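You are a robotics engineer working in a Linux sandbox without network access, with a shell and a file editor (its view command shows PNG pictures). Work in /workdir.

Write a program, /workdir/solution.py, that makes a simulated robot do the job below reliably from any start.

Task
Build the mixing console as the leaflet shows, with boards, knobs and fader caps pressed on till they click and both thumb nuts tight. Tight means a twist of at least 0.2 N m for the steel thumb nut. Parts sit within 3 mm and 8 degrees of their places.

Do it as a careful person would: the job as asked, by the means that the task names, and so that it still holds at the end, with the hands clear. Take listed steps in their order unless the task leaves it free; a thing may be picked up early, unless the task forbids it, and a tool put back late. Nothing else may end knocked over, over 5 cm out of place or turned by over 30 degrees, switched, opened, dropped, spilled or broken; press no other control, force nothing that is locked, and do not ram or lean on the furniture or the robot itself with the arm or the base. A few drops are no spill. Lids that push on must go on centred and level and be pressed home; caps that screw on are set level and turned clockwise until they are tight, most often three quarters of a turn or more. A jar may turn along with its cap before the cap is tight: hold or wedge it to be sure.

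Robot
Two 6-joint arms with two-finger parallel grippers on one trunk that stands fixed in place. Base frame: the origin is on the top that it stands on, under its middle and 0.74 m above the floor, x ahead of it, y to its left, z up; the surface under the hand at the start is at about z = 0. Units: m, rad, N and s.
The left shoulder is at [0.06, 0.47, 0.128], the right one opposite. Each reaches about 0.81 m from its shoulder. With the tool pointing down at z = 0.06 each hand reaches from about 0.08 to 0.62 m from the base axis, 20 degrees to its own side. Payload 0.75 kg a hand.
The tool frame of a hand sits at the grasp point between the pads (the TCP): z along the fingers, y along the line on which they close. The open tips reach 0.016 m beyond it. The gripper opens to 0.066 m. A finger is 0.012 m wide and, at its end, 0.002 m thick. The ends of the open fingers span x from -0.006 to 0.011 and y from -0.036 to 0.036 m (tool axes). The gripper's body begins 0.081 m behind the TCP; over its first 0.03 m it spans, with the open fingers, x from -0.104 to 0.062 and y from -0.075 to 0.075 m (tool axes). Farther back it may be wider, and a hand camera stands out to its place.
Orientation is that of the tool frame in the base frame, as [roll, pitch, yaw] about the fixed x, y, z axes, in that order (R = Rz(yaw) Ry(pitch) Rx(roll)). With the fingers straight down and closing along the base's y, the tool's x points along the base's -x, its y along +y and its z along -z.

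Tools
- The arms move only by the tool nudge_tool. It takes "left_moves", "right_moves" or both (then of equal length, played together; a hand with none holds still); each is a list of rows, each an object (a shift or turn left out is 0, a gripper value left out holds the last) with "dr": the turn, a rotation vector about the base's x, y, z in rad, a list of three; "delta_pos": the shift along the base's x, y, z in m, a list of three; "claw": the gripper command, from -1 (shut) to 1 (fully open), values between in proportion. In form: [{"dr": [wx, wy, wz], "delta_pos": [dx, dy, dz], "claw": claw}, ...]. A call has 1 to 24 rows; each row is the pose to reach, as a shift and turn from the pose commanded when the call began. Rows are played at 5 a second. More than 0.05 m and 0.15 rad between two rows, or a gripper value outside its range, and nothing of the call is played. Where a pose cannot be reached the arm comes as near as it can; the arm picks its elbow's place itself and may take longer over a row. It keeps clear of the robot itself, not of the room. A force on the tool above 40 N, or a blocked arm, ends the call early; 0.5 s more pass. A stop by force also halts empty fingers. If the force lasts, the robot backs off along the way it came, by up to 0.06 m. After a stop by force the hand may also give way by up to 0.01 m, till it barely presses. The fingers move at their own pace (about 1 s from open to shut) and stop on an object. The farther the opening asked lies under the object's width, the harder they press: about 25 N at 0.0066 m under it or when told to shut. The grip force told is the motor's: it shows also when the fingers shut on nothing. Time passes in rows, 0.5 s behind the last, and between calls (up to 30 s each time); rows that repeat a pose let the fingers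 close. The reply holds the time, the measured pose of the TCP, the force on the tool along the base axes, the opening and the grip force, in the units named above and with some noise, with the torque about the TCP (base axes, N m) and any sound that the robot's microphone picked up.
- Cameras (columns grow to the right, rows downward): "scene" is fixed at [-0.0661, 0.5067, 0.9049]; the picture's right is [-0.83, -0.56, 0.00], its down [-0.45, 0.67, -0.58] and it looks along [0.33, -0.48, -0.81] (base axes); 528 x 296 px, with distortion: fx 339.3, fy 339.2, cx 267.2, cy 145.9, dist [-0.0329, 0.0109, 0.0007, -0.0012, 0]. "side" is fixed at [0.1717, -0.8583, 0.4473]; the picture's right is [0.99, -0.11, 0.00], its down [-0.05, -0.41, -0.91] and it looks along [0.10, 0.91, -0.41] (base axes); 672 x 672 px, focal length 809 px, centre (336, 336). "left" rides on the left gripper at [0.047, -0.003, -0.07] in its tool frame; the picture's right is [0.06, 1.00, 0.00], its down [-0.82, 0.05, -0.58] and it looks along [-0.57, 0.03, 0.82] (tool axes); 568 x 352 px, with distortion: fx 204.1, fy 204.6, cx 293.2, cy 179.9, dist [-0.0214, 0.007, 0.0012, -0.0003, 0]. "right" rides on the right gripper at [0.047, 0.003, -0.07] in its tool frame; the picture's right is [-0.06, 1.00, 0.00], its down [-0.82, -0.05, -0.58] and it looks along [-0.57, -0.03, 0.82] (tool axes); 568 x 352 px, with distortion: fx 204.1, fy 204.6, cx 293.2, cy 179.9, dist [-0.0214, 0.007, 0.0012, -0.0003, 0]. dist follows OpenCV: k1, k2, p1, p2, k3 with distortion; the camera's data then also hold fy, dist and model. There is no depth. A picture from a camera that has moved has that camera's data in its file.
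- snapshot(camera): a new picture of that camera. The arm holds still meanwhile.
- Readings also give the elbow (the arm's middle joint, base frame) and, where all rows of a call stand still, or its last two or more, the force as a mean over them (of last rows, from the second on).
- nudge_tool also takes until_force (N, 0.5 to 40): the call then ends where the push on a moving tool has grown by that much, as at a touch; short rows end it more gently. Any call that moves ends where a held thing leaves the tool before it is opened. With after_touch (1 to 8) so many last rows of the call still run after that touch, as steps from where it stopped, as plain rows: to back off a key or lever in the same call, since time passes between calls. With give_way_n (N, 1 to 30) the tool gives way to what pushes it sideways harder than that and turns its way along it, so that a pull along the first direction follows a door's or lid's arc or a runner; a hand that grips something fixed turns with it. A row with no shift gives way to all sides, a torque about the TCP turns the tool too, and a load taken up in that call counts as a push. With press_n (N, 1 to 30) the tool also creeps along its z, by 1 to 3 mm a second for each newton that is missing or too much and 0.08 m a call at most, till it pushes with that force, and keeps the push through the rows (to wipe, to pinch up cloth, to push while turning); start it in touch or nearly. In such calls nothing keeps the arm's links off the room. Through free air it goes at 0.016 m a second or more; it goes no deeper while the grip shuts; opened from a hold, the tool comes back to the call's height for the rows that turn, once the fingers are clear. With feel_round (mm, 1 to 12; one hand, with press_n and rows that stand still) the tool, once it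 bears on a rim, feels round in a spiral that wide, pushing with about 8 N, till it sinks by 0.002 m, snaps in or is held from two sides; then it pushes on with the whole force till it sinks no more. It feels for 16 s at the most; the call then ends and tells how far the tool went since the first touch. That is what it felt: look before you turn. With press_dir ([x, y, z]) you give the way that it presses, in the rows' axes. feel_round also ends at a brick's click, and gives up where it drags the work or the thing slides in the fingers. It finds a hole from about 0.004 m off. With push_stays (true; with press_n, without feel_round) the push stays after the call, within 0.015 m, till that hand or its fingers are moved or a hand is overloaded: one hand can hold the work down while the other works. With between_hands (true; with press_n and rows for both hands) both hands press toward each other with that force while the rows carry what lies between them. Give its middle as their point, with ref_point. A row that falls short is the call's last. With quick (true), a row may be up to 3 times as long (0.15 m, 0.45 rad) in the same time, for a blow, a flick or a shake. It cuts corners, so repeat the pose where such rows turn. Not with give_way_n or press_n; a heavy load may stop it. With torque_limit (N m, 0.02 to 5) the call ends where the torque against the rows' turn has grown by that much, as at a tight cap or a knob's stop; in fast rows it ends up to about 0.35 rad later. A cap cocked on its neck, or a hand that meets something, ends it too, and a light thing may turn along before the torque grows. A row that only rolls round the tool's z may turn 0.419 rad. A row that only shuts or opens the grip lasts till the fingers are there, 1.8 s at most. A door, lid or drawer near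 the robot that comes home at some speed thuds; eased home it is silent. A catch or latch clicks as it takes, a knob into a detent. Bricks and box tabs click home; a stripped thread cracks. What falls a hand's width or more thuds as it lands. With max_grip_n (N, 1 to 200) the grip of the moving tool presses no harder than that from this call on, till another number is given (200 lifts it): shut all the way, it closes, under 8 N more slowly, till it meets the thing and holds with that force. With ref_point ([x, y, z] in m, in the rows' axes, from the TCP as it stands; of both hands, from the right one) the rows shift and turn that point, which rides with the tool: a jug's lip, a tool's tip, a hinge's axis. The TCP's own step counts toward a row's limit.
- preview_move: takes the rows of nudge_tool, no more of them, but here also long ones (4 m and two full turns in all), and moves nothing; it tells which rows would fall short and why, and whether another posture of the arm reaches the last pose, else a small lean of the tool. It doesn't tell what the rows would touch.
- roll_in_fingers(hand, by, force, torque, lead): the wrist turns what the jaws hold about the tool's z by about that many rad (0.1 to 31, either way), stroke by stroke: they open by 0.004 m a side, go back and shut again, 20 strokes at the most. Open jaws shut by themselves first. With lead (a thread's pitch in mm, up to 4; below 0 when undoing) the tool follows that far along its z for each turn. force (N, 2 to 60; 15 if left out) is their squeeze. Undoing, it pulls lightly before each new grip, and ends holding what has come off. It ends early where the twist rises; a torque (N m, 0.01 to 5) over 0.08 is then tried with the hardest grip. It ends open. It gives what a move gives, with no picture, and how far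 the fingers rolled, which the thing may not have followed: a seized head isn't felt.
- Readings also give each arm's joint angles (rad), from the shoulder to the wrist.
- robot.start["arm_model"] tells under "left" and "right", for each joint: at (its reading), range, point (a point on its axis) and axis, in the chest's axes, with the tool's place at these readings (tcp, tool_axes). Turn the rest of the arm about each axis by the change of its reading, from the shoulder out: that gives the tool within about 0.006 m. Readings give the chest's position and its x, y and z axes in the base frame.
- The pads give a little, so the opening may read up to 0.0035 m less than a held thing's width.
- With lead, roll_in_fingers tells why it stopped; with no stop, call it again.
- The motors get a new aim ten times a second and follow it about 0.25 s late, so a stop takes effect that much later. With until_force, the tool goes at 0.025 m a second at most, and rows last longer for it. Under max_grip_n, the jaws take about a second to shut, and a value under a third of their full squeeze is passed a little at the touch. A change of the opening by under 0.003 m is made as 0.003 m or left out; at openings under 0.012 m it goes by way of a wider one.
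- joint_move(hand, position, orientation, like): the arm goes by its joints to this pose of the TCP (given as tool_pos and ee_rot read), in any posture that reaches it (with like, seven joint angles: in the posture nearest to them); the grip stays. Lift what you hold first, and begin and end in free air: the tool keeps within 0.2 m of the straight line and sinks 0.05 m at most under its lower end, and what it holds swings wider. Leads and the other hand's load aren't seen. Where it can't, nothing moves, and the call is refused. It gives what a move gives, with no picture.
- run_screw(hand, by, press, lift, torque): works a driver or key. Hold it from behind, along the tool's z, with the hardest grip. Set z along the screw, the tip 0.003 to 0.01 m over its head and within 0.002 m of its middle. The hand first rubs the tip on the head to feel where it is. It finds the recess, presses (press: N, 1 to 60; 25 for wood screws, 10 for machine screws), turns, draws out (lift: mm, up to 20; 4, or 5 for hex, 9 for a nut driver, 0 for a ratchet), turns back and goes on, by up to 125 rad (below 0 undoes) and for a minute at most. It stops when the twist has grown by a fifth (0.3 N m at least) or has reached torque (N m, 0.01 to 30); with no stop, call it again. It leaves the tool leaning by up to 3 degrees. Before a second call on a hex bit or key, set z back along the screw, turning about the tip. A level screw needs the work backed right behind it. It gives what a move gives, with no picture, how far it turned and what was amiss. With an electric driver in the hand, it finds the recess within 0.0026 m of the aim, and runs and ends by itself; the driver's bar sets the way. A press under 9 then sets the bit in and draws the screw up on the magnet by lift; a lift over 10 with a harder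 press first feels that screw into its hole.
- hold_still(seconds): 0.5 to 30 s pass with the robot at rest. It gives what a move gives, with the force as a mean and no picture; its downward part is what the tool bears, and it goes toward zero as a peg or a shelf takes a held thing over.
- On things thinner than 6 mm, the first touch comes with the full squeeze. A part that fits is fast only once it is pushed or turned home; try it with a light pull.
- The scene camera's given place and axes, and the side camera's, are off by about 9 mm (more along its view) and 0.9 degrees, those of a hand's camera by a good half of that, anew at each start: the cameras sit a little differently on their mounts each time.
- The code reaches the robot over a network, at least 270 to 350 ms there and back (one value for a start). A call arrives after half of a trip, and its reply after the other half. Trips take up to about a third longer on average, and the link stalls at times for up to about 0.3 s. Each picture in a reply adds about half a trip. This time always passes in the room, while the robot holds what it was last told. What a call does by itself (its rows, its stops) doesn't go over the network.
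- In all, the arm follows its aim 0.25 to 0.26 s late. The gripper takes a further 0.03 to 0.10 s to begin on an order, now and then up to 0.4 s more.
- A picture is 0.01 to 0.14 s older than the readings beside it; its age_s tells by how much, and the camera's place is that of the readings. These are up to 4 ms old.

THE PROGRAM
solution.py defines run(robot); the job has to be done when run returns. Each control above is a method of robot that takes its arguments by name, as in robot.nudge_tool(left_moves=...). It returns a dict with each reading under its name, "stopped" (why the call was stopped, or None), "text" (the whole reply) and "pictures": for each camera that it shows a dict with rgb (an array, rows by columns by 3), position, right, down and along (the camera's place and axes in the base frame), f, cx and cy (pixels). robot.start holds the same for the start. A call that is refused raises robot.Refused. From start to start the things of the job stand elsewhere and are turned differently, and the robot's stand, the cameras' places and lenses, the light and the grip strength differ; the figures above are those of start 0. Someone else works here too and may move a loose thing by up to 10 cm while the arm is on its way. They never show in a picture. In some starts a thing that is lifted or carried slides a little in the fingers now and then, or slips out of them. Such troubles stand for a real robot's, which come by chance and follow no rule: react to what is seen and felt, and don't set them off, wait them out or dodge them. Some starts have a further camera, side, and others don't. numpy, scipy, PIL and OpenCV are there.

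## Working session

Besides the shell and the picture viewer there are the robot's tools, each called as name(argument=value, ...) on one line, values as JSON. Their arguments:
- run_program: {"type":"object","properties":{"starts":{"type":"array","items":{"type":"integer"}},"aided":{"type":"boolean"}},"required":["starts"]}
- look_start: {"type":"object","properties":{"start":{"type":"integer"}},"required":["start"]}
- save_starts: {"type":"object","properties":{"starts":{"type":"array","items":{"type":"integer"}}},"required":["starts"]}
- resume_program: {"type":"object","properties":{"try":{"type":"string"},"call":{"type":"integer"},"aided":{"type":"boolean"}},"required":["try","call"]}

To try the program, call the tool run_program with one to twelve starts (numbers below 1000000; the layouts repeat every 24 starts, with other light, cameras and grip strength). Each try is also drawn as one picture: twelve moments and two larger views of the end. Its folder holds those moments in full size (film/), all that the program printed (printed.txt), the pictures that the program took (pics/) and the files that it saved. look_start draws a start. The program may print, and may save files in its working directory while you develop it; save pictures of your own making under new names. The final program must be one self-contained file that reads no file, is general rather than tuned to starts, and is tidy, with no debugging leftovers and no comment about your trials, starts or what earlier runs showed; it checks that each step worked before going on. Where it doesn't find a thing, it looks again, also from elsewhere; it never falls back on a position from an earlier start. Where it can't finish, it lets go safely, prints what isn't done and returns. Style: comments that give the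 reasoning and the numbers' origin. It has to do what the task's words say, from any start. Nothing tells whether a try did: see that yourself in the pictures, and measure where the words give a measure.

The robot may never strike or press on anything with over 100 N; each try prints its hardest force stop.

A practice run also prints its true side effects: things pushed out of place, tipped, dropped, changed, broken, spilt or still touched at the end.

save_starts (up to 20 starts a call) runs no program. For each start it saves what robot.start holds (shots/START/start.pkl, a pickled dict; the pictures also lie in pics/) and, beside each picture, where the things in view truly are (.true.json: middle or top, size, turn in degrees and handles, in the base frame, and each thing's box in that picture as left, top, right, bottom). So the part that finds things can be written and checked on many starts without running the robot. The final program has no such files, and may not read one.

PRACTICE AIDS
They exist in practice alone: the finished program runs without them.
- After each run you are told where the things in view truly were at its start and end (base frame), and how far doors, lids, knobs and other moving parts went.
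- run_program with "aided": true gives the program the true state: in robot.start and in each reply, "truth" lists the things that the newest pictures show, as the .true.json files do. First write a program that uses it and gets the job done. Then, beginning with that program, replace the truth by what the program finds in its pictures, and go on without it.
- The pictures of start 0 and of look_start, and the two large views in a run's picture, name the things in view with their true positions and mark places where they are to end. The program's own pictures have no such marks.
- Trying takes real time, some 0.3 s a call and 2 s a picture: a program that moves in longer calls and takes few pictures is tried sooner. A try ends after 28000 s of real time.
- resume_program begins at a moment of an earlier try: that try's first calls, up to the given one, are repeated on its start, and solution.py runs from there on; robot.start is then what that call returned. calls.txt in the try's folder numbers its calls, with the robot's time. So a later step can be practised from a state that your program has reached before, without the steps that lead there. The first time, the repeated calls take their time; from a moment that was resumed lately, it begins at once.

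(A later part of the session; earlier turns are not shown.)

```bash
cd /workdir && cat src/g_belief.py src/h_motion.py
```

```text
# ---------------------------------------------------------------------------
# What is known of all poses: one Kalman filter over a tree of frames. The
# arms' own errors are in it too, so each picture of a part corrects both.
# ---------------------------------------------------------------------------

class Belief:
    def __init__(self):
        self.nodes, self.covariance = [], np.zeros((0, 0))

    def add(self, node):
        self.nodes.append(node)
        self.covariance = np.pad(self.covariance, (0, 6))
        return slice(len(self.covariance) - 6, len(self.covariance))

    def relate(self, node, viewer):
        """A node's pose in another's frame (None: the room's), and its slopes by all unknowns."""
        frame, slopes = node.locate()
        if viewer is not None:
            origin, own = viewer.locate()
            frame = inverse(origin) @ frame
            slopes = slopes - adjoint(inverse(frame)) @ own
        return frame, slopes

    def expect(self, node, viewer):
        frame, slopes = self.relate(node, viewer)
        return frame, slopes @ self.covariance @ slopes.T

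    def learn(self, node, viewer, fit):
        """Takes in a fitted pose. The second round mends what the first got wrong by being linear."""
        total = np.zeros(len(self.covariance))
        for _ in range(2):
            frame, slopes = self.relate(node, viewer)
            cross = self.covariance @ slopes.T
            doubt = slopes @ cross + fit.inexact
            gain = cross @ np.linalg.inv(np.eye(6) + fit.information @ doubt)
            miss = twist_of(inverse(fit.frame) @ frame) - slopes @ total
            change = gain @ (fit.pull - fit.information @ miss) - total
            for other in self.nodes:
                other.correct(change[other.slot])
            total += change
        self.covariance -= gain @ fit.information @ cross.T
        self.covariance = (self.covariance + self.covariance.T) / 2


class Node:
    """A frame with an uncertain pose in its parent's frame (None: the room's)."""

    def __init__(self, belief, frame, covariance, parent=None):
        self.belief, self.slot = belief, belief.add(self)
        self.reset(frame, covariance, parent)

    def reset(self, frame, covariance, parent=None):
        self.frame, self.parent = frame, parent
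        self.belief.covariance[self.slot] = self.belief.covariance[:, self.slot] = 0
        self.loosen(covariance)

    def loosen(self, covariance):
        self.belief.covariance[self.slot, self.slot] += covariance

    def hang_on(self, parent):
        """Changes the parent, but neither the pose in the room nor what is known of it."""
        self.frame, slopes = self.belief.relate(self, parent)
        self.parent, covariance = parent, self.belief.covariance
        covariance[self.slot] = slopes @ covariance
        covariance[:, self.slot] = covariance @ slopes.T

    def correct(self, change):
        self.frame = self.frame @ twist(change)

    def own_slopes(self):
        return np.eye(6)

    def locate(self):
        if self.parent is None:
            origin, slopes = np.eye(4), np.zeros((6, len(self.belief.covariance)))
        else:
            origin, slopes = self.parent.locate()
            slopes = adjoint(inverse(self.frame)) @ slopes
        slopes[:, self.slot] += self.own_slopes()
        return origin @ self.frame, slopes

    @property
    def pose(self):
        return self.frame if self.parent is None else self.parent.pose @ self.frame


class Joints(Node):
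    """From shoulder to tool. Its unknowns are the errors of the six joint readings."""

    def __init__(self, belief, parent):
        # The tool is 2 to 6 degrees off its reading, and most of that is in the wrist.
        super().__init__(belief, np.eye(4), np.diag(np.array([1.1, 0.8, 0.8, 2.5, 1.8, 3.2]) * DEG) ** 2, parent)
        self.errors = np.array([0, 0.5, 0, 0, 0, 0]) * DEG  # the shoulder gives under the arm's weight
        self.turn_to(np.zeros(6))

    def turn_to(self, readings):
        self.readings = readings
        self.frame, self.screws = forward(readings + self.errors)

    def correct(self, change):
        self.errors = self.errors + change
        self.turn_to(self.readings)

    def own_slopes(self):
        return self.screws


class Flex(Node):
    """What the joint errors leave unexplained. It holds only near where it was seen."""

    SIZE = spread([0.25, 0.25, 0.25], 0.55)

    def __init__(self, belief, parent):
        super().__init__(belief, np.eye(4), self.SIZE, parent)

    def fade(self, way):
        kept = np.exp(-(way + MM) / 0.1)
        self.frame = twist(kept * twist_of(self.frame))
        self.belief.covariance[self.slot] *= kept
        self.belief.covariance[:, self.slot] *= kept
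        self.loosen((1 - kept ** 2) * self.SIZE)


# ---------------------------------------------------------------------------
# Moving an arm. Each joint is a spring between its aim and where it is, with
# friction. So the arm keeps count of its aims and learns their bias, and the
# rows of a call are the steps from the old aims' pose to the new ones'.
# ---------------------------------------------------------------------------

# The hand cameras' nominal mounts, from the robot's description.
MOUNTS = {"left": twist(np.array([-0.4894, -0.4620, 1.4603, 0.0472, -0.0028, -0.0701])),
          "right": twist(np.array([-0.4686, -0.4978, 1.5754, 0.0472, 0.0028, -0.0701]))}
DOWN = np.diag([-1.0, 1.0, -1.0])  # fingers down, camera on the robot's side
FULL_OPENING, TIP = 0.066, 0.0165  # the tips reach this far beyond the TCP
STIFFNESS = np.array([240, 220, 400, 60, 150, 10])  # N m a rad, from motor torque against lag


def sag(angles):
    """How far the joints hang below their aims: up to 30 mrad in the shoulder at full reach."""
    return np.eye(6)[1] * 0.08 * (norm(forward(angles)[0][:2, 3]) - 0.18)


def slack(angles):
    """How far (rad) an aim has to lead its joint to make it slide. The shoulder's grows with its load."""
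    return np.array([2.5, 14 + 19 * norm(forward(angles)[0][:2, 3]), 5.5, 3, 4, 3.5]) * 1e-3


def way_between(start, end, count):
    """Joint angles along a straight way of the tool, or None if it leaves the arm's reach."""
    places = np.linspace(forward(start)[0][:3, 3], forward(end)[0][:3, 3], count + 1)
    # Turning as the joints would keeps the wrist's roll within its range.
    way = [backward(pose(place, forward(angles)[0][:3, :3]))
           for place, angles in zip(places, np.linspace(start, end, count + 1))]
    return None if any(angles is None for angles in way) else np.array(way)


def fits_rows(aims):
    poses = [forward(aim)[0] for aim in aims]
    steps = np.array([step_between(*pair) for pair in zip(poses, poses[1:])])
    return norm(steps[:, :3]).max() < 0.14 and norm(steps[:, 3:]).max() < 0.048


class Setback(Exception):
    """A step didn't work, and has to be begun again."""


class Link:
    """Makes the robot's calls, and hands each reply to both arms."""

    def __init__(self, robot):
        self.robot, self.arms, self.clicks = robot, [], 0

    def call(self, name, **arguments):
        try:
            reply = getattr(self.robot, name)(**arguments)
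        except self.robot.Refused as refusal:
            raise Setback(f"{name} was refused: {refusal}")
        self.clicks += any(sound in str(reply.get("heard")) for sound in ("snap", "click"))
        if "time_s" in reply:
            for arm in self.arms:
                arm.take_reply(reply)
        return reply


class Arm:
    def __init__(self, link, belief, hand):
        self.link, self.hand, start = link, hand, link.robot.start
        self.shoulder = np.add(start["arm_model"][hand]["point"][1], start["chest position"])
        self.base = Node(belief, pose(self.shoulder), spread([0.35, 0.35, 0.05], [4, 4, 2]))
        self.joints = Joints(belief, self.base)
        self.tool = Flex(belief, self.joints)
        self.camera = Node(belief, MOUNTS[hand], spread(0.4, [3, 3, 7]), self.tool)
        self.picture_offsets, self.held = [], None
        link.arms.append(self)
        self.take_reply(start)
        self.bias = -sag(self.joints.readings)  # aim less reading, without load or friction
        self.aims = self.joints.readings + self.bias

    # Readings

    def take_reply(self, reply):
        axes = Rotation.from_euler("xyz", reply[f"{self.hand}_ee_rot"]).as_matrix()
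        self.take_reading(pose(reply[f"{self.hand}_tool_pos"] - self.shoulder, axes))
        self.opening = reply[f"{self.hand}_opening"]
        self.force = np.array(reply.get(f"{self.hand}_mean force", reply[f"{self.hand}_force"]))
        self.torque = np.array(reply[f"{self.hand}_ft_torque"])

    def take_reading(self, reading):
        """Finds the joint angles for a read pose, which is finer than the angles as read."""
        before, self.reading, angles = self.joints.frame, reading, backward(reading)
        if angles is not None:
            self.joints.turn_to(angles)
        moved = twist_of(inverse(before) @ self.joints.frame)
        if norm(moved) > 0.003:
            self.tool.fade(norm(moved[3:]) + 0.1 * norm(moved[:3]))

    def take_picture(self, picture):
        """The arm creeps between calls, so its pose is read anew from the camera's place.

        That place differs from the arm's own readings by a small steady offset.
        """
        axes = Rotation.from_matrix(np.array([picture["right"], picture["down"], picture["along"]]).T)
        read = pose(picture["position"] - self.shoulder, axes.as_matrix()) @ inverse(MOUNTS[self.hand])
        self.picture_offsets.append(step_between(read, self.reading))
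        self.take_reading(stepped(read, np.median(self.picture_offsets, axis=0)))
        self.tool.fade(0)
        return View(picture)

    # Reach

    def angles_for(self, goal):
        """The joint readings at which the tool truly is at goal, or None."""
        angles = backward(inverse(self.base.frame) @ goal @ inverse(self.tool.frame))
        return None if angles is None else angles - self.joints.errors

    def margin(self, goal):
        """How far (rad) the joints stay from their ends and from a straight elbow or wrist."""
        angles = self.angles_for(goal)
        if angles is None:
            return -1.0
        return min((angles - JOINT_LOW).min(), (JOINT_HIGH - angles).min(), angles[2] - 0.45, angles[4] - 0.3)

    def within_reach(self, goal):
        """The goal, or a pose a little nearer to the shoulder if the arm would be too straight."""
        for share in np.arange(0, 0.2, 0.005):
            nearer = pose(goal[:3, 3] + share * (self.shoulder - goal[:3, 3]) * [1, 1, 0], goal[:3, :3])
            if self.margin(nearer) > 0:
                return nearer
        return goal

    def turns_to(self, goal):
        angles = self.angles_for(goal)
        if angles is None:
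            raise Setback(f"a pose is out of the {self.hand} arm's reach")
        return angles - self.joints.readings

    # Moves

    def play(self, aims, opening=None):
        """Plays a row for each set of aims, less than half a turn in each call."""
        for first in range(0, len(aims), 22):
            start, some = forward(self.aims)[0], aims[first:first + 22]
            steps = [step_between(start, forward(aim)[0]) for aim in some]
            rows = [{"dr": step[:3].tolist(), "delta_pos": step[3:].tolist()} for step in steps]
            if opening is not None:
                rows[0]["claw"] = float(np.clip(2 * opening / FULL_OPENING - 1, -1, 1))
            reply = self.link.call("nudge_tool", **{f"{self.hand}_moves": rows})
            self.aims = self.joints.readings + self.bias if reply["stopped"] else some[-1]
            trail(self, reply)  #DEV
            if reply["stopped"]:
                raise Setback(f"the {self.hand} arm stopped: {reply['stopped']}")

    def turn_joints(self, turns, pace, opening=None, free=True):
        """The aims lead each joint by its slack, and end with no lead, so that nothing creeps on.

        In free air, what the joints then lag is taken for bias.
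        """
        start = self.joints.readings
        whole = step_between(forward(start)[0], forward(start + turns)[0])
        for count in itertools.count(1 + int(max(norm(whole[3:]) / pace, norm(whole[:3]) / 0.13))):
            way = way_between(start, start + turns, count)
            if way is None or count > 100:
                raise Setback(f"a way is out of the {self.hand} arm's reach")
            signs = np.clip(np.diff(way, axis=0) * count / 0.0008, -1, 1)
            bias = [self.bias + sag(start) - sag(angles) for angles in way]
            aims = way + bias + np.vstack([signs, signs[-1]]) * [slack(angles) for angles in way]
            aims = [*aims, *[aims[-1]] * (1 if pace < 0.005 else 2), way[-1] + bias[-1]]
            if fits_rows([self.aims] + aims):
                break
        self.bias = bias[-1]
        self.play(aims, opening)
        DBG.moves.append((DBG.n, self.hand, start, turns, pace, free, self.bias, self.joints.readings))  #DEV
        if free:
            self.bias = self.bias + 0.6 * np.clip(way[-1] - self.joints.readings, -0.03, 0.03)

    def move(self, goal, pace=0.035, opening=None, free=True):
        """Goes straight to goal at pace metres a row."""
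        self.turn_joints(self.turns_to(goal), pace, opening, free)

    def miss(self, goal, point):
        """The turn and shift from where a point (in the tool's frame) is to where goal puts it."""
        return step_between(self.tool.pose @ pose(point), goal @ pose(point))

    def creep(self, step, point, free=True):
        """A small, exact move of such a point, at the cost of a slight lean.

        Waist and elbow stay as they are: they stick and jump, and on long levers.
        """
        screws = np.kron(np.eye(2), self.tool.pose[:3, :3]) @ adjoint(inverse(pose(point))) @ self.joints.screws
        turns, used = np.zeros(6), [1, 3, 4, 5]
        turns[used] = np.linalg.solve(screws[2:, used], step[2:])
        self.turn_joints(turns, 0.0025, free=free)

    def settle(self, goal, point, tolerance, lever=0.02):
        """Brings a point, and all within lever of it, to goal; the height needn't be as exact."""
        for _ in range(5):
            miss = self.miss(goal, point)
            note("   settle", miss * U)  #DEV
            miss[5] *= abs(miss[5]) > 1.2 * MM
            if norm(np.r_[miss[2] * lever, miss[3:]]) < tolerance:
                return
            if norm(miss[3:5]) > 4 * MM:
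                self.move(goal, 0.004)
            else:
                self.creep(miss, point)

    def bear(self, force, point, depth=0.0):
        """Presses a point, which is in touch or within depth of it, straight down with some newtons."""
        push = self.tool.pose[:3, :3].T @ -UP * force
        give = self.joints.screws.T @ np.r_[np.cross(point, push), push] / STIFFNESS
        aims = self.joints.readings + self.turns_to(raised(self.tool.pose, -depth)) + self.bias + give
        count = 1 + int(np.abs(aims - self.aims).max() / 0.012)
        # The joints' friction takes about a second to pass the force on.
        self.play([*np.linspace(self.aims, aims, count + 1)[1:], *[aims] * (4 if force else 2)])

    def set_opening(self, opening):
        self.play([self.aims], opening)
```

```bash
cd /workdir && cat src/i_spot.py src/j_sight.py
```

```text
# ---------------------------------------------------------------------------
# Spotting a thing on the mat by its colours, with no idea of where it lies.
# ---------------------------------------------------------------------------

MAT = (115, 140, 122)
GLARE = 40  # added to strong colours, to lie between how they look with and without it


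def tint(rgb):
    """A colour's difference from the mat's; logarithmic, so that the light shifts all alike."""
    return np.log((np.float32(rgb) + 15) / (np.float32(MAT) + 15)) @ OPPONENT.T


def tint_picture(view):
    """All tints of a view, less the cast that the mat shows in it."""
    tints, cast = tint(view.smooth), np.zeros(3, np.float32)
    samples = tints[::6, ::6][view.open[::6, ::6] > 0]
    for width in (0.1, 0.07, 0.05, 0.04):
        weights = np.exp(-0.5 * (norm((samples - cast) * [0.2, 1, 1]) / width) ** 2)
        cast = np.float32((weights @ samples + cast) / (weights.sum() + 1))
    return tints - cast


def likeness(seen, wanted):
    """1 where a tint leaves the mat's in the wanted direction and far enough, down to 0."""
    # Glare washes a strong colour out, so there the brightness counts little.
    weights = np.float32(np.where(norm(wanted[..., 1:])[..., None] > 0.3, [0.35, 1, 1], 1))
    seen, wanted = seen * weights, wanted * weights
    along = (seen * wanted).sum(axis=-1) / norm(wanted)
    return np.clip(along / (0.4 * norm(wanted)), 0, 1) * np.clip(along / (norm(seen) + 1e-6), 0, 1) ** 3


def bareness(seen):
    """1 for the mat, in light or shade."""
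    return np.clip(2 - norm(seen * np.float32([0.3, 1, 1])) / 0.08, 0, 1)


def scattered(points, count):
    """Some of the points, as far from each other as can be."""
    picked, distance = [], norm(points - points.mean(axis=0))
    for _ in range(min(count, len(points))):
        picked.append(points[np.argmax(distance)])
        distance = np.minimum(distance, norm(points - picked[-1]))
    return np.array(picked)


class Pattern:
    """Groups of points that should show a colour each, and a ring that should show the mat."""

    def __init__(self, groups, ring, height, step, period=2 * np.pi):
        # The thing itself hides the mat behind it, so the ring is tried at foot and top.
        self.points = np.float32(np.vstack([points for points, _ in groups] + [ring, ring + UP * height]))
        self.wanted = np.vstack([np.tile(tint(colour), (len(points), 1)) for points, colour in groups])
        sizes = np.array([len(points) for points, _ in groups] + [len(ring)])
        self.members = np.float32(np.repeat(np.eye(len(sizes)), sizes, axis=0))
        self.weights = np.r_[np.sqrt(sizes[:-1]) / np.sqrt(sizes[:-1]).sum(), 1]
        self.radius, self.step, self.period = norm(ring).max(), step, period
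        self.yaws = np.linspace(0, period, int(0.6 * period * self.radius / step) + 1, endpoint=False)
        angles = np.arange(6) * np.pi / 3
        self.core = 0.4 * norm(ring).min() * np.c_[np.cos(angles), np.sin(angles), 0 * angles]
        self.core = np.vstack([self.core, np.zeros(3)]) + UP * groups[0][0][:, 2].mean()

    @staticmethod
    def sample(view, points):
        pixels = np.float32(view.project(points))
        return cv2.remap(view.tints, pixels, None, cv2.INTER_LINEAR), view.shows(pixels)

    def scores(self, view, room, places, yaws):
        """From 0 to 1 for each place and yaw; room is the room's frame in the camera's."""
        turns = np.float32(room[:3, :3] @ turn(np.outer(yaws, UP)))
        seen, shown = self.sample(view, self.points @ turns.transpose(0, 2, 1) + np.float32(apply(room, places))[:, None])
        count = len(self.wanted)
        ring = np.maximum(*np.split(bareness(seen[:, count:]) * shown[:, count:], 2, axis=1))
        match = np.hstack([likeness(seen[:, :count], self.wanted), ring])
        shown = shown[:, :len(self.members)]
        # A hidden point counts as a poor match, but less than one that is seen.
        means = np.where(shown, match, 0.05) @ self.members / (np.where(shown, 1, 0.25) @ self.members)
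        return np.exp(np.log(0.97 * means + 0.03) @ self.weights)

    def spot(self, view, room, middle, reach, count):
        """The best few poses within reach of a point, as (score, pose) pairs."""
        places = grid(middle - reach, middle + reach, self.step).reshape(-1, 3)
        places = places[view.shows(view.project(apply(room, places[:, None] + self.core))).any(axis=1)]
        hopeful = []
        for some in np.array_split(places, len(places) // 20000 + 1) if len(places) else ():
            seen, shown = self.sample(view, apply(room, some[:, None] + self.core))
            hopeful += list(some[(likeness(seen, self.wanted[0]) * shown).sum(axis=1) > 0.3 * shown.sum(axis=1)])
        if not hopeful:
            return []
        places, found = np.array(hopeful[:30000]), []
        table = np.array([self.scores(view, room, places, [yaw]) for yaw in self.yaws])
        while len(found) < count and table.max() > 0.12:
            row, column = np.unravel_index(table.argmax(), table.shape)
            place, yaw = places[column], self.yaws[row]
            # The same thing seen end for end stays a rival.
            table[np.ix_(np.abs(wrap(self.yaws - yaw, self.period)) < 2, norm(places - place) < self.radius)] = 0
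            for size in (0.6 * self.step, 0.3 * self.step):
                tried = place + size * GUESSES[:80, :3] * [1, 1, 0], yaw + 1.5 * size / self.radius * GUESSES[:80, 3]
                scores = self.scores(view, room, *tried)
                place, yaw = (values[np.argsort(-scores)[:4]].mean(axis=0) for values in tried)
            found.append((scores.max(), pose(place, yaw=yaw)))
        return found


def pattern_of(shape, period=2 * np.pi):
    """Takes a pattern from a shape as it looks from above."""
    size = shape.high - shape.low
    step = np.clip(0.2 * size[:2].min(), 3 * MM, 10 * MM)
    ground = grid(shape.low - step, shape.high + step, step / 4)
    rays = ground.reshape(-1, 3) - 10 * UP
    depth, colour = shape.cast(10 * UP, rays)
    points = 10 * UP + np.minimum(depth, 1)[:, None] * rays
    names = np.array([MAT, BLACK, WHITE, *COLOURS.values()])
    name = likeness(tint(colour)[:, None], tint(names[1:])).argmax(axis=1)
    groups = []
    for index in range(len(names) - 1):
        inside = np.uint8((name == index) & np.isfinite(depth)).reshape(ground.shape[:2])
        inside = cv2.erode(inside, np.ones((3, 3), np.uint8)).ravel() > 0
        if inside.sum() >= 12:
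            groups.append((inside.sum(), scattered(points[inside], int(1.6 * inside.sum() ** 0.35)),
                           np.median(colour[inside], axis=0) + GLARE * (index > 1)))
    groups = [group[1:] for group in sorted(groups, key=lambda group: -group[0])]
    covered = np.uint8(np.isfinite(depth)).reshape(ground.shape[:2])
    away = cv2.distanceTransform(1 - covered, cv2.DIST_L2, 5)
    return Pattern(groups, scattered(ground[(away > 2.9) & (away < 4.2)], 16), min(size[2], 15 * MM), step, period)


def leaflet_pattern():
    card = apply(LEAFLET_REST, grid([-0.205, 0.005], [0.205, 0.12], 0.05).reshape(-1, 3))
    ring = [[x, -0.012, 0.007] for x in np.linspace(-0.2, 0.2, 9)]
    ring += [[x, y, 0] for x in (-0.222, 0.222) for y in (0.005, 0.02, 0.035)]
    return Pattern([(card, WHITE)], apply(LEAFLET_REST, ring), 0.01, 0.014)


# ---------------------------------------------------------------------------
# Finding the things and keeping track of them.
# ---------------------------------------------------------------------------

# A thing looks the same after this turn.
PERIODS = {"cap": np.pi, "knob": DEG, "nut": DEG}
# Turned end for end about this y, a thing looks nearly the same: its fader or its dial stays in place.
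FALSE_MIDDLES = {"board": -13 * MM, "meter": 1.5 * MM}


class Part(Node):
    def __init__(self, belief, kind, shape, colour=None):
        super().__init__(belief, np.eye(4), np.zeros((6, 6)))
        self.kind, self.shape, self.colour = kind, shape, colour
        self.name = f"{colour} {kind}" if colour else kind
        self.period = PERIODS.get(kind, 2 * np.pi)
        self.rest = LEAFLET_REST if kind == "leaflet" else np.eye(4)
        self.pattern = leaflet_pattern() if kind == "leaflet" else pattern_of(shape, self.period)
        self.found = False
        self.leeway = None  # how it may slide unseen

    @property
    def place(self):
        return self.pose[:3, 3]

    @property
    def loose(self):
        return self.parent is None and self.kind not in ("case", "leaflet")

    def lay_down(self, frame, degrees, millimetres):
        """Takes it to lie on the table, about under a pose."""
        flat = frame @ inverse(self.rest)
        doubt = carried(spread([0.05, 0.05, degrees], [millimetres, millimetres, 0.1]), inverse(self.rest))
        # The easel's lean and ledge are known only roughly.
        self.reset(pose(flat[:3, 3] * [1, 1, 0], yaw=yaw_of(flat)) @ self.rest,
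                   doubt + spread(2, 3) * (self.kind == "leaflet"))
        self.found, self.leeway = True, spread([0, 0, min(8, 0.25 / self.shape.radius)], [4, 4, 0])


class Sight:
    def __init__(self, link, belief):
        self.link, self.belief = link, belief
        # Large things come first, so that no corner of them is taken for a small one.
        things = [("case", case_shape()), ("leaflet", leaflet_shape()), ("plate", plate_shape())]
        things += [("board", board_shape(colour), name) for name, colour in COLOURS.items()]
        things += [("meter", meter_shape())] + [("cap", cap_shape(colour), name) for name, colour in COLOURS.items()]
        things += [("nut", nut_shape())] * len(STUDS) + [("knob", knob_shape())] * len(LANES)
        self.parts = [Part(belief, *thing) for thing in things]

    def check_mount(self, arm, view):
        """Finds how the camera sits on the hand from where it sees the fingers."""
        frame, covariance = self.belief.expect(arm.tool, arm.camera)

        def make_trace(tool):
            return finger_trace(view, tool, arm.opening)

        start = search(view, make_trace, frame, covariance)
        fit = fit_edges(view, make_trace, start, frame, covariance + spread(0.1, 0.3), (12, 6, 3))
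        note("mount", arm.hand, fit.share, fit.count)  #DEV
        if fit.share > 0.6:
            self.belief.learn(arm.tool, arm.camera, fit)

    def snap(self, arm, calibrate=False):
        view = arm.take_picture(self.link.call("snapshot", camera=arm.hand)["pictures"][arm.hand])
        if calibrate:
            self.check_mount(arm, view)
        hide_fingers(view, inverse(arm.camera.frame), arm.opening)
        return view

    def neighbours(self, arm, part, frame):
        """The other parts that may hide a part or lie behind it, in the camera's frame."""
        camera, middle, result = inverse(arm.camera.pose), apply(frame, part.shape.centre), []
        for other in self.parts:
            if other.found and other is not part:
                seen = camera @ other.pose
                centre = apply(seen, other.shape.centre)
                apart = norm(centre / norm(centre) - middle / norm(middle))
                if apart < 1.2 * (other.shape.radius / norm(centre) + part.shape.radius / norm(middle)):
                    result.append((other.shape, seen))
        return result

    def fit(self, arm, view, part, frame, covariance):
        others = self.neighbours(arm, part, frame)

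        def make_trace(guess):
            return trace(view, part.shape, guess, others, MAT)

        start = search(view, make_trace, frame, covariance)
        fit = fit_edges(view, make_trace, start, frame, 2 * covariance + spread(0.3, 0.5))
        # Blur makes a thing seem up to half a pixel larger or smaller, and so nearer or farther.
        eye = inverse(fit.frame)[:3, 3]
        error = 0.4 * norm(eye) / (view.focal[0] * part.shape.radius)
        fit.inexact = fit.inexact + spread(1.5 * error / DEG, 0)
        fit.inexact[3:, 3:] += np.outer(eye, eye) * error ** 2
        fit.moved = twist_of(inverse(frame) @ fit.frame)  #DEV
        return fit

    def track(self, arm, view, part):
        """Looks for a part where it is expected or may have slid to; None if too little of it shows."""
        frame, covariance = self.belief.expect(part, arm.camera)
        fit, leeway, slid = self.fit(arm, view, part, frame, covariance), part.leeway, False
        DBG.fits.append((part, fit))  #DEV
        if fit.count < 10:
            return None
        if leeway is not None and (fit.share < 0.65 or fit.gain(frame, covariance, leeway) > 3):
            wider = self.fit(arm, view, part, frame, covariance + leeway)
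            slid = wider.count >= 12 and wider.share > max(0.65, fit.share - 0.02)
            slid = slid and wider.gain(frame, covariance, leeway) > 3
            if slid:
                note("  SLID", part.name, fit.share, wider.share, wider.gain(frame, covariance, leeway), wider.moved * U); DBG.fits[-1] = part, wider  #DEV
                part.loosen(leeway)
                fit = wider
        if fit.share > 0.55:
            self.belief.learn(part, arm.camera, fit)
        return bool(fit.share > 0.55)

    def check_way_round(self, arm, view, part):
        """Tries a part that has a near twin the other way round too, and keeps the better."""
        if part.kind in FALSE_MIDDLES:
            frame = inverse(arm.camera.pose) @ part.pose
            twin = frame @ pose([0, 2 * FALSE_MIDDLES[part.kind], 0], yaw=np.pi)
            same, other = (self.fit(arm, view, part, guess, spread([0.3, 0.3, 1], [1, 1.5, 0.5])) for guess in (frame, twin))
            note("  way round", part.name, same.share, other.share)  #DEV
            if other.share > same.share:
                part.lay_down(arm.camera.pose @ other.frame, 20, 50)
                self.belief.learn(part, arm.camera, other)

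    def find(self, arm, view, part):
        """Searches the mat for a part: first by its colours, then by its edges."""
        camera, covariance = self.belief.expect(arm.camera, None)
        room, pattern, tilt = inverse(camera), part.pattern, np.sqrt(np.trace(covariance[:3, :3]) / 3)
        doubt = carried(spread(np.array([tilt, tilt, 0.7 * pattern.step / pattern.radius]) / DEG,
                               np.array([0.7, 0.7, 0.1]) * pattern.step / MM), inverse(part.rest))
        # A cut-off corner of a large thing can look like a small one, so those have to show whole.
        least_shown, least_score = (np.interp(pattern.radius, (0.04, 0.12), ends) for ends in ((0.93, 0.5), (0.45, 0.25)))
        fits = []
        for score, place in pattern.spot(view, room, camera[:3, 3], 1.15 * camera[2, 3], 5):
            frame, points = room @ place @ part.rest, apply(room @ place, pattern.points)
            taken = cast_all(self.neighbours(arm, part, frame), points.mean(axis=0, keepdims=True), MAT)[0][0]
            if score > least_score and np.isinf(taken) and view.shows(view.project(points)).mean() > least_shown:
                eye = np.r_[0, 0, 0, inverse(frame)[:3, 3]]
                fit = self.fit(arm, view, part, frame, doubt + np.outer(eye, eye) * (0.01 + tilt) ** 2)
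                DBG.cands.append((part.name, score, fit.share, fit.count, place[:2, 3]))  #DEV
                if fit.share > 0.7:
                    fits.append((score * fit.share ** 4, fit))
        if fits:
            fit = max(fits, key=lambda pair: pair[0])[1]
            part.lay_down(camera @ fit.frame, 20, 50)
            self.belief.learn(part, arm.camera, fit)
            DBG.fits.append((part, fit)); check(part, "found")  #DEV

    def look(self, arm, parts):
        """Takes a picture and tracks some parts in it."""
        view = self.snap(arm)
        result = {part: self.track(arm, view, part) for part in parts}; show(view); return result  #DEV
        return {part: self.track(arm, view, part) for part in parts}

    def take_stock(self, arm, view, parts=None):
        """Checks that the things in view are still there, and searches it for the missing ones."""
        view.tints = tint_picture(view)
        lying = [part for part in parts or self.parts if part.parent is None]
        for part in lying:
            offset = part.place - arm.camera.pose[:3, 3]
            if part.found and part.kind != "leaflet" and norm(offset[:2]) < part.shape.radius - offset[2]:
                shown = view.shows(view.project(apply(inverse(arm.camera.pose) @ part.pose, part.shape.skin))).mean()
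                if shown > 0.35 and self.track(arm, view, part) is False and part.loose and shown > 0.7:
                    note("  GONE", part.name)  #DEV
                    part.found = False
        for part in lying:
            if not part.found:
                self.find(arm, view, part)
        show(view)  #DEV
```

```bash
cd /workdir && cat src/k_plan.py src/l_work.py
```

```text
# ---------------------------------------------------------------------------
# Choosing arm, grip and way, by reach and by room for the hand.
# ---------------------------------------------------------------------------

# The hand behind its fingers (mm, tool axes; middles and half sizes): the
# fingers' rails, the block opposite the camera, the camera, the wrist.
HAND_BOXES = np.array([[[0, 0, -115], [38, 75, 34]], [[-60, 0, -118], [58, 27, 34]],
                       [[48, 0, -92], [22, 25, 32]], [[0, 0, -180], [40, 40, 50]]]) * MM
# The robot's own post with its pole, and the feet of the arms.
STAND = Shape([cylinder(0, 0, 98, 0, 70, BLACK)] + [cylinder(60, y, 215, 0, 25, BLACK) for y in (470, -470)]
              + [cylinder(-0.1 * z, 0, 44, z, z + 15, BLACK) for z in range(70, 400, 30)]
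              + [cylinder(60, y, 130, z, z + 20, BLACK) for y in (470, -470) for z in range(25, 160, 40)])
TRAVEL_HEIGHT = 0.072  # under a carried part: the console is 55 mm high at its handles
OVERVIEW_HEIGHT = 0.12  # of an empty hand's TCP: a whole board shows from there
APPROACH = 0.03  # the last of the way to a grip or a seat is straight down
Grip = collections.namedtuple("Grip", "frame width cost")  # the tool's pose in a part's frame
Plan = collections.namedtuple("Plan", "cost arm grip opening end")


def tool_at(tip, yaw=0.0, lean=0.0):
    """The tool's pose from where its fingertips are. A lean leaves the pads upright."""
    return pose(tip, turn(UP * yaw) @ DOWN @ turn([0, lean, 0])) @ pose(-UP * TIP)


def grips_of(part):
    """The pads touch near their tips, so those reach far down: a part then pivots least."""
    round_about = range(0, 360, 30)
    # For each way to grip: the tips' place (mm), the width there (mm), the yaws, a cost.
    ways = {"meter": [((0, 0, 8), 48, (90, 270), 0)],
            "board": [((0, 6, 4.5), 12, (90, 270), 0)],  # by the fader's body, near the middle
            "plate": [((x, 0.3 * y, 18), 10.5, (90, 270), 0) for x, y in HANDLES],
            "cap": [((0, 0, 4), 13.8, (90, 270), 0), ((0, 0, 4), 21.9, (0, 180), 0.15)],
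            "knob": [((0, 0, 5), 18, round_about, 0)],
            "nut": [((0, 0, 5), 24.2, round_about, 0)]}[part.kind]
    leans = (0,) if part.kind == "plate" else (0, -12, 12, -22)
    return [Grip(tool_at(np.array(tip) * MM, yaw * DEG, lean * DEG), width * MM, cost + (lean / 30) ** 2)
            for tip, width, yaws, cost in ways for yaw in yaws for lean in leans]


def box_distance(points, middle, half):
    beyond = np.abs(points - middle) - half
    return (norm(np.maximum(beyond, 0)) + np.minimum(beyond.max(axis=-1), 0)).min(initial=1.0)


def overhead(arm, tool):
    """The pose above a tool pose at which the hand, or the part in it, passes over everything."""
    lack = OVERVIEW_HEIGHT - tool[2, 3]
    if arm.held:
        lack = TRAVEL_HEIGHT - apply(tool @ arm.held.frame, arm.held.shape.corners)[:, 2].min()
    return arm.within_reach(raised(tool, max(0, lack)))


def turns_of(frame, period):
    """The poses in which a thing of some period looks as it does in frame."""
    return [frame @ pose(yaw=yaw) for yaw in np.arange(0, 2 * np.pi - DEG, max(period, 30 * DEG))]


class Planner:
    """Plans among the things as they lie now; part is the one that is to be moved."""

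    def __init__(self, arms, parts, part=None):
        self.arms, self.part, self.efforts = arms, part, {}
        self.points = np.vstack([STAND.skin] + [apply(other.pose, other.shape.skin)
                                                for other in parts if other.found and other is not part])
        self.tall = self.points[self.points[:, 2] > 0.045]

    def finger_room(self, tool, opening):
        """Distance to the nearest thing. Each finger widens from its tip as FINGER_EDGES tell."""
        x, y, z = apply(inverse(tool), self.points[norm(self.points - tool[:3, 3]) < 0.1]).T
        back, out = np.minimum(TIP - z, 0.08), np.abs(y) - opening / 2
        return np.max([-back, x - 9 * MM - 0.2 * back, -x - 5 * MM - 0.365 * back,
                       out - 2 * MM - 0.44 * back, 0.1 * back - out], axis=0).min(initial=1.0)

    def hand_room(self, arm, tool):
        points = apply(inverse(tool), self.tall)
        # The forearm runs from the wrist towards the shoulder, about level.
        wrist = apply(tool, -UP * WRIST_TO_TOOL)
        towards = arm.shoulder - wrist
        forearm = apply(inverse(pose(wrist, yaw=np.arctan2(towards[1], towards[0]))), self.tall)
        return min(box_distance(points[:, None], *HAND_BOXES.transpose(1, 0, 2)),
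                   box_distance(forearm[self.tall[:, 2] > 0.17], [0.1, 0, 0], [0.1, 0.025, 0.025]))

    def effort(self, arm, tool, opening):
        """What speaks against working at a pose: 0 if nothing, 1 if it is tight, inf if it can't be."""
        key = arm.hand, round(opening, 4), (tool.round(4) + 0.0).tobytes()
        if key not in self.efforts:
            self.efforts[key] = np.inf
            margin = min(arm.margin(tool), arm.margin(raised(tool, APPROACH)))
            if margin > 0.02:
                fingers, hand = self.finger_room(tool, opening), self.hand_room(arm, tool)
                if fingers > -2 * MM and hand > 0:
                    lacks = np.maximum(1 - np.array([margin / 0.3, fingers / (4 * MM), hand / 0.025]), 0)
                    self.efforts[key] = lacks ** 2 @ [1, 1.5, 2]
        return self.efforts[key]

    def carry(self, start, ends, arms=None):
        """The best way for one arm to take the part from a pose to one of some others."""
        best = Plan(np.inf, None, None, None, None)
        for arm, grip in itertools.product(arms or self.arms, grips_of(self.part)):
            tool = start @ grip.frame
            # Between close neighbours the fingers open less wide.
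            cost, opening = min((self.effort(arm, tool, grip.width + spare) + extra, grip.width + spare)
                                for spare, extra in ((14 * MM, 0), (8 * MM, 0.2)))
            cost += grip.cost
            if cost < best.cost:
                roll = arm.angles_for(tool)[5]
                for index, end in enumerate(ends):
                    total = cost + self.effort(arm, end @ grip.frame, grip.width + 8 * MM)
                    if total < best.cost:
                        total += 0.02 * abs(roll) + 0.05 * abs(arm.angles_for(end @ grip.frame)[5] - roll)
                        best = min(best, Plan(total, arm, grip, opening, index), key=lambda plan: plan.cost)
        return best

    def free_places(self, places):
        """Poses of the part at some places on the table where it has room, the roomiest first."""
        shape, result = self.part.shape, []
        for place in places:
            near = self.points[norm(self.points[:, :2] - place[:2]) < shape.radius + 0.04] * [1, 1, 0]
            for yaw in np.arange(0, min(self.part.period, np.pi), np.pi / 4):
                frame = pose(place, yaw=yaw)
                room = box_distance(apply(inverse(frame), near), shape.centre, shape.high - shape.centre)
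                if room > 0.01 and min(norm(place[:2] - arm.shoulder[:2]) for arm in self.arms) > 0.18:
                    result.append((min(room, 0.035) - 0.1 * norm(place - places.mean(axis=0)), frame))
        return [frame for _, frame in sorted(result, key=lambda pair: -pair[0])]

    def relay(self, start, ends):
        """The best way to lay the part down between the arms, for a second grip: a plan and that pose."""
        best, place = Plan(np.inf, None, None, None, None), None
        for free in self.free_places(grid([0.07, -0.1], [0.35, 0.1], 0.02).reshape(-1, 3))[:8]:
            for stop in turns_of(free, np.pi)[:1 + (self.part.period > np.pi)]:
                stops = turns_of(stop, self.part.period)
                first = self.carry(start, stops)
                if first.cost < best.cost:
                    cost = first.cost + self.carry(stop, ends).cost
                    if cost < best.cost:
                        best, place = first._replace(cost=cost), stops[first.end]
        return best, place

    def viewpoint(self, arm, spot, height):
        """A tool pose that has a spot on the table in the part of the picture above the fingers."""
        options = []
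        for lean, aside in itertools.product((-11, -28, 6), (0, 0.3, 0.6, 0.9)):
            # That part's middle is 11 degrees off the tool's axis.
            eye = spot + height * np.array([np.tan((lean + 11) * DEG), aside * np.sign(arm.shoulder[1] - spot[1]), 1])
            tool = pose(eye, DOWN @ turn([0, lean * DEG, 0])) @ pose(-arm.camera.frame[:3, 3])
            options.append((self.effort(arm, tool, FULL_OPENING) + abs(lean + 11) / 100 + aside / 2, tool))
        cost, tool = min(options, key=lambda option: option[0])
        return tool if cost < np.inf else None

    def way_room(self, arm, stops):
        room = 1.0
        for start, end in zip(stops, stops[1:]):
            start, end = arm.angles_for(start), arm.angles_for(end)
            way = None if start is None or end is None else way_between(start, end, 12)
            if way is None:
                return -1.0
            for angles in way:
                tool = arm.base.frame @ forward(angles + arm.joints.errors)[0]
                room = min(room, self.hand_room(arm, tool), self.finger_room(tool, arm.opening))
                if arm.held:
                    shape, points = arm.held.shape, apply(inverse(tool @ arm.held.frame), self.tall)
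                    room = min(room, box_distance(points, shape.centre, shape.high - shape.centre))
        return room

    def route(self, arm, start, goal):
        """Stops from one high pose to another: straight, or by a roomier spot where the hand turns."""
        enough = min(0.018, self.way_room(arm, [start, start]), self.way_room(arm, [goal, goal])) - 0.004
        best, middle = (self.way_room(arm, [start, goal]), [goal]), (start[:3, 3] + goal[:3, 3]) / 2
        offsets = sorted(itertools.product((0, -0.07, 0.07, -0.14, 0.14), (0, -0.08, 0.08), (0, 0.08)), key=norm)
        for offset in offsets:
            stops = [pose(middle + offset, start[:3, :3]), pose(middle + offset, goal[:3, :3]), goal]
            if best[0] < enough and min(map(arm.margin, stops[:2])) > 0:
                best = max(best, (self.way_room(arm, [start] + stops), stops), key=lambda pair: pair[0])
        note("  route", best[0] * 1e3, enough * 1e3, len(best[1])) if len(best[1]) > 1 or best[0] < 0.01 else None  #DEV
        return best[1]


# ---------------------------------------------------------------------------
# Looking round, picking up and putting down. One arm works at a time.
# ---------------------------------------------------------------------------

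# Spots that cover the table within the arms' reach: a picture from 0.27 m
# shows a strip 0.17 m deep and 0.6 m wide.
SPOTS = np.array([[x, y, 0] for y in (-0.25, 0.25) for x in (0.47, 0.34, 0.21, 0.08, -0.05)])


class Worker:
    def __init__(self, robot):
        self.link, belief = Link(robot), Belief()
        self.arms = [Arm(self.link, belief, hand) for hand in HANDS]
        self.sight = Sight(self.link, belief)
        self.parts, self.parked = self.sight.parts, set()
        self.case, self.leaflet, self.plate = self.parts[:3]

    def planner(self, part=None):
        return Planner(self.arms, self.parts, part)

    # Getting about

    def fly(self, arm, goal, opening):
        start = overhead(arm, arm.tool.pose)
        if start[2, 3] > arm.tool.pose[2, 3] + 8 * MM:
            arm.move(start, 0.02)
        for stop in self.planner(arm.held).route(arm, start, overhead(arm, goal)):
            arm.move(stop, opening=None if arm.held else opening)

    def park(self, arm):
        if arm not in self.parked:
            self.fly(arm, tool_at(arm.shoulder * [1, 0.8, 0] + [0.2, 0, 0.23]), FULL_OPENING)
            self.parked.add(arm)

    def travel(self, arm, goal, opening=FULL_OPENING):
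        """Takes the other arm out of the way, and this one to above a pose."""
        for other in self.arms:
            if other is not arm:
                self.park(other)
        self.parked.discard(arm)
        self.fly(arm, goal, opening)

    # Looking round

    def search(self, wanted, near=None, heights=(0.27, 0.22, 0.33), only=None):
        """Looks from spot after spot, each round from other places, till the wanted things are found."""
        for number, height in enumerate(heights):
            spots = SPOTS * [1, (1, 1.5, 0.5)[number], 1] + [0.045 * number, 0, 0]
            for spot in spots if near is None else spots[np.argsort(norm(spots - near))]:
                if all(part.found for part in wanted):
                    return True
                arm = min(self.arms, key=lambda arm: norm(arm.shoulder - spot))
                tool = self.planner().viewpoint(arm, spot, height)
                note("SEARCH", spot * 100, height, tool is not None, [p.name for p in wanted if not p.found])  #DEV
                if tool is not None:
                    self.travel(arm, tool)
                    self.sight.take_stock(arm, self.sight.snap(arm), only)
        return all(part.found for part in wanted)

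    def survey(self):
        for arm in self.arms:
            self.sight.take_stock(arm, self.sight.snap(arm, calibrate=True), [self.case])
        # Till the leaflet is found the hands stay higher than it is, or over the case.
        if not self.search([self.case], np.array([0.3, 0, 0]), (0.37, 0.37, 0.37), [self.case]):
            raise Setback("the case wasn't found")
        # Seen with the hand turned two ways, the case tells each arm's errors.
        for arm in sorted(self.arms, key=lambda arm: norm(arm.tool.pose[:3, 3] - self.case.place)):
            side = np.sign(arm.shoulder[1])
            for yaw, opening in ((0, 0.04), (-1.2 * side, FULL_OPENING)):
                self.travel(arm, tool_at(self.case.place + [0.02, 0.07 * side, 0.14], yaw), opening)
                self.sight.take_stock(arm, self.sight.snap(arm, calibrate=True), [self.case])
        self.search([self.leaflet], apply(self.case.pose, [0.01, 0.2, 0]), (0.37,), [self.case, self.leaflet])
        self.search(self.parts[2:])

    def inspect(self, arm, part):
        """Checks from above that a loose part is still there, and how it and its neighbours lie."""
        view = self.sight.snap(arm)
        self.sight.take_stock(arm, view)
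        if not part.found:
            raise Setback(f"the {part.name} is no longer there")
        self.sight.check_way_round(arm, view, part)

    # Handling

    def plan_for(self, part, ends):
        """A plan to take a part to one of the ends, or else to a stop on the table: then that too."""
        planner = self.planner(part)
        plan, stop = planner.carry(part.pose, ends), None
        if plan.cost > 1.5:
            first, place = planner.relay(part.pose, ends)
            if first.cost + 1 < plan.cost:
                plan, stop = first, place
        if plan.arm is None:
            raise Setback(f"no arm can take the {part.name} to its place")
        note("PLAN", part.name, plan.cost, plan.arm.hand, "open", plan.opening * 1e3, "grip", plan.grip.cost, "margin", plan.arm.margin(part.pose @ plan.grip.frame), plan.arm.margin((ends[plan.end] if stop is None else stop) @ plan.grip.frame), None if stop is None else stop[:2, 3] * 1e3)  #DEV
        return plan, stop

    def go_over(self, part, ends):
        """Brings a hand over a part, planning anew as long as the part isn't as it was thought to lie."""
        for _ in range(4):
            plan, stop = self.plan_for(part, ends)
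            before = part.pose
            self.travel(plan.arm, before @ plan.grip.frame)
            self.inspect(plan.arm, part)
            moved = step_between(before, part.pose)
            if norm(moved[3:]) < 0.012 and norm(moved[:3]) < 20 * DEG:
                return plan, stop
        raise Setback(f"the {part.name} doesn't stay in one place")

    def pick(self, part, plan):
        arm, grip = plan.arm, plan.grip
        arm.move(raised(part.pose @ grip.frame, APPROACH), 0.02, plan.opening)
        if not self.sight.look(arm, [part])[part]:
            part.found = False
            raise Setback(f"the {part.name} isn't under the hand")
        arm.move(raised(part.pose @ grip.frame, 5 * MM), 0.006)
        arm.settle(part.pose @ grip.frame, UP * TIP, MM)
        arm.set_opening(0)
        note("  shut", arm.opening * 1e3); check(part, "shut")  #DEV
        if not -4 * MM < arm.opening - grip.width < 2 * MM:  # the pads give a little
            arm.set_opening(plan.opening)
            raise Setback(f"the fingers didn't get the {part.name}")
        part.hang_on(arm.tool)
        arm.held, part.grip, part.source = part, grip, part.pose
        # The pads centre it as they shut. Later it can only slide and pivot between them.
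        pads = inverse(part.frame) @ pose(UP * TIP)
        part.loosen(carried(spread([6, 4, 2] if part is self.plate else [1, 1.5, 2], [0.5, 1, 0.4]), pads))
        part.leeway = carried(spread([3 if part is self.plate else 0.7, 5, 0.7], [3, 0.2, 3]), pads)
        arm.move(raised(arm.tool.pose, APPROACH), 0.008)
        self.check_hold(arm, self.sight.look(arm, [part]))

    def check_hold(self, arm, seen):
        part = arm.held
        note("  inhand", twist_of(part.frame @ part.grip.frame) * U, arm.opening * 1e3); check(part, "held")  #DEV
        if arm.opening < 0.5 * part.grip.width or seen[part] is False:
            raise Setback(f"the {part.name} isn't in the fingers as it should be")

    def release(self, arm):
        """Lets go without any push left, and rises straight up."""
        arm.bear(0, UP * TIP)
        arm.held = None
        arm.set_opening(arm.opening + 9 * MM)
        arm.move(arm.within_reach(raised(arm.tool.pose, APPROACH)), 0.008)

    def put_down(self, arm, place):
        part = arm.held
        note("PUT DOWN", part.name, place[:2, 3] * 1e3)  #DEV
        self.travel(arm, place @ inverse(part.frame))
        self.sight.look(arm, [self.case, part])
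        goal = place @ inverse(part.frame)
        arm.move(raised(goal, 0.012), 0.015)
        arm.move(raised(goal, -2.5 * MM), 0.004, free=False)  # a little beyond, to be sure of touch
        part.lay_down(part.pose, 3, 2)
        self.release(arm)

    def recover(self):
        """Gets both hands empty after a setback."""
        for arm in self.arms:
            part = arm.held
            if part and arm.opening > 0.5 * part.grip.width:
                self.put_down(arm, part.source)
            elif part:
                part.lay_down(part.pose, 3, 2)
                arm.held, part.found = None, False
```

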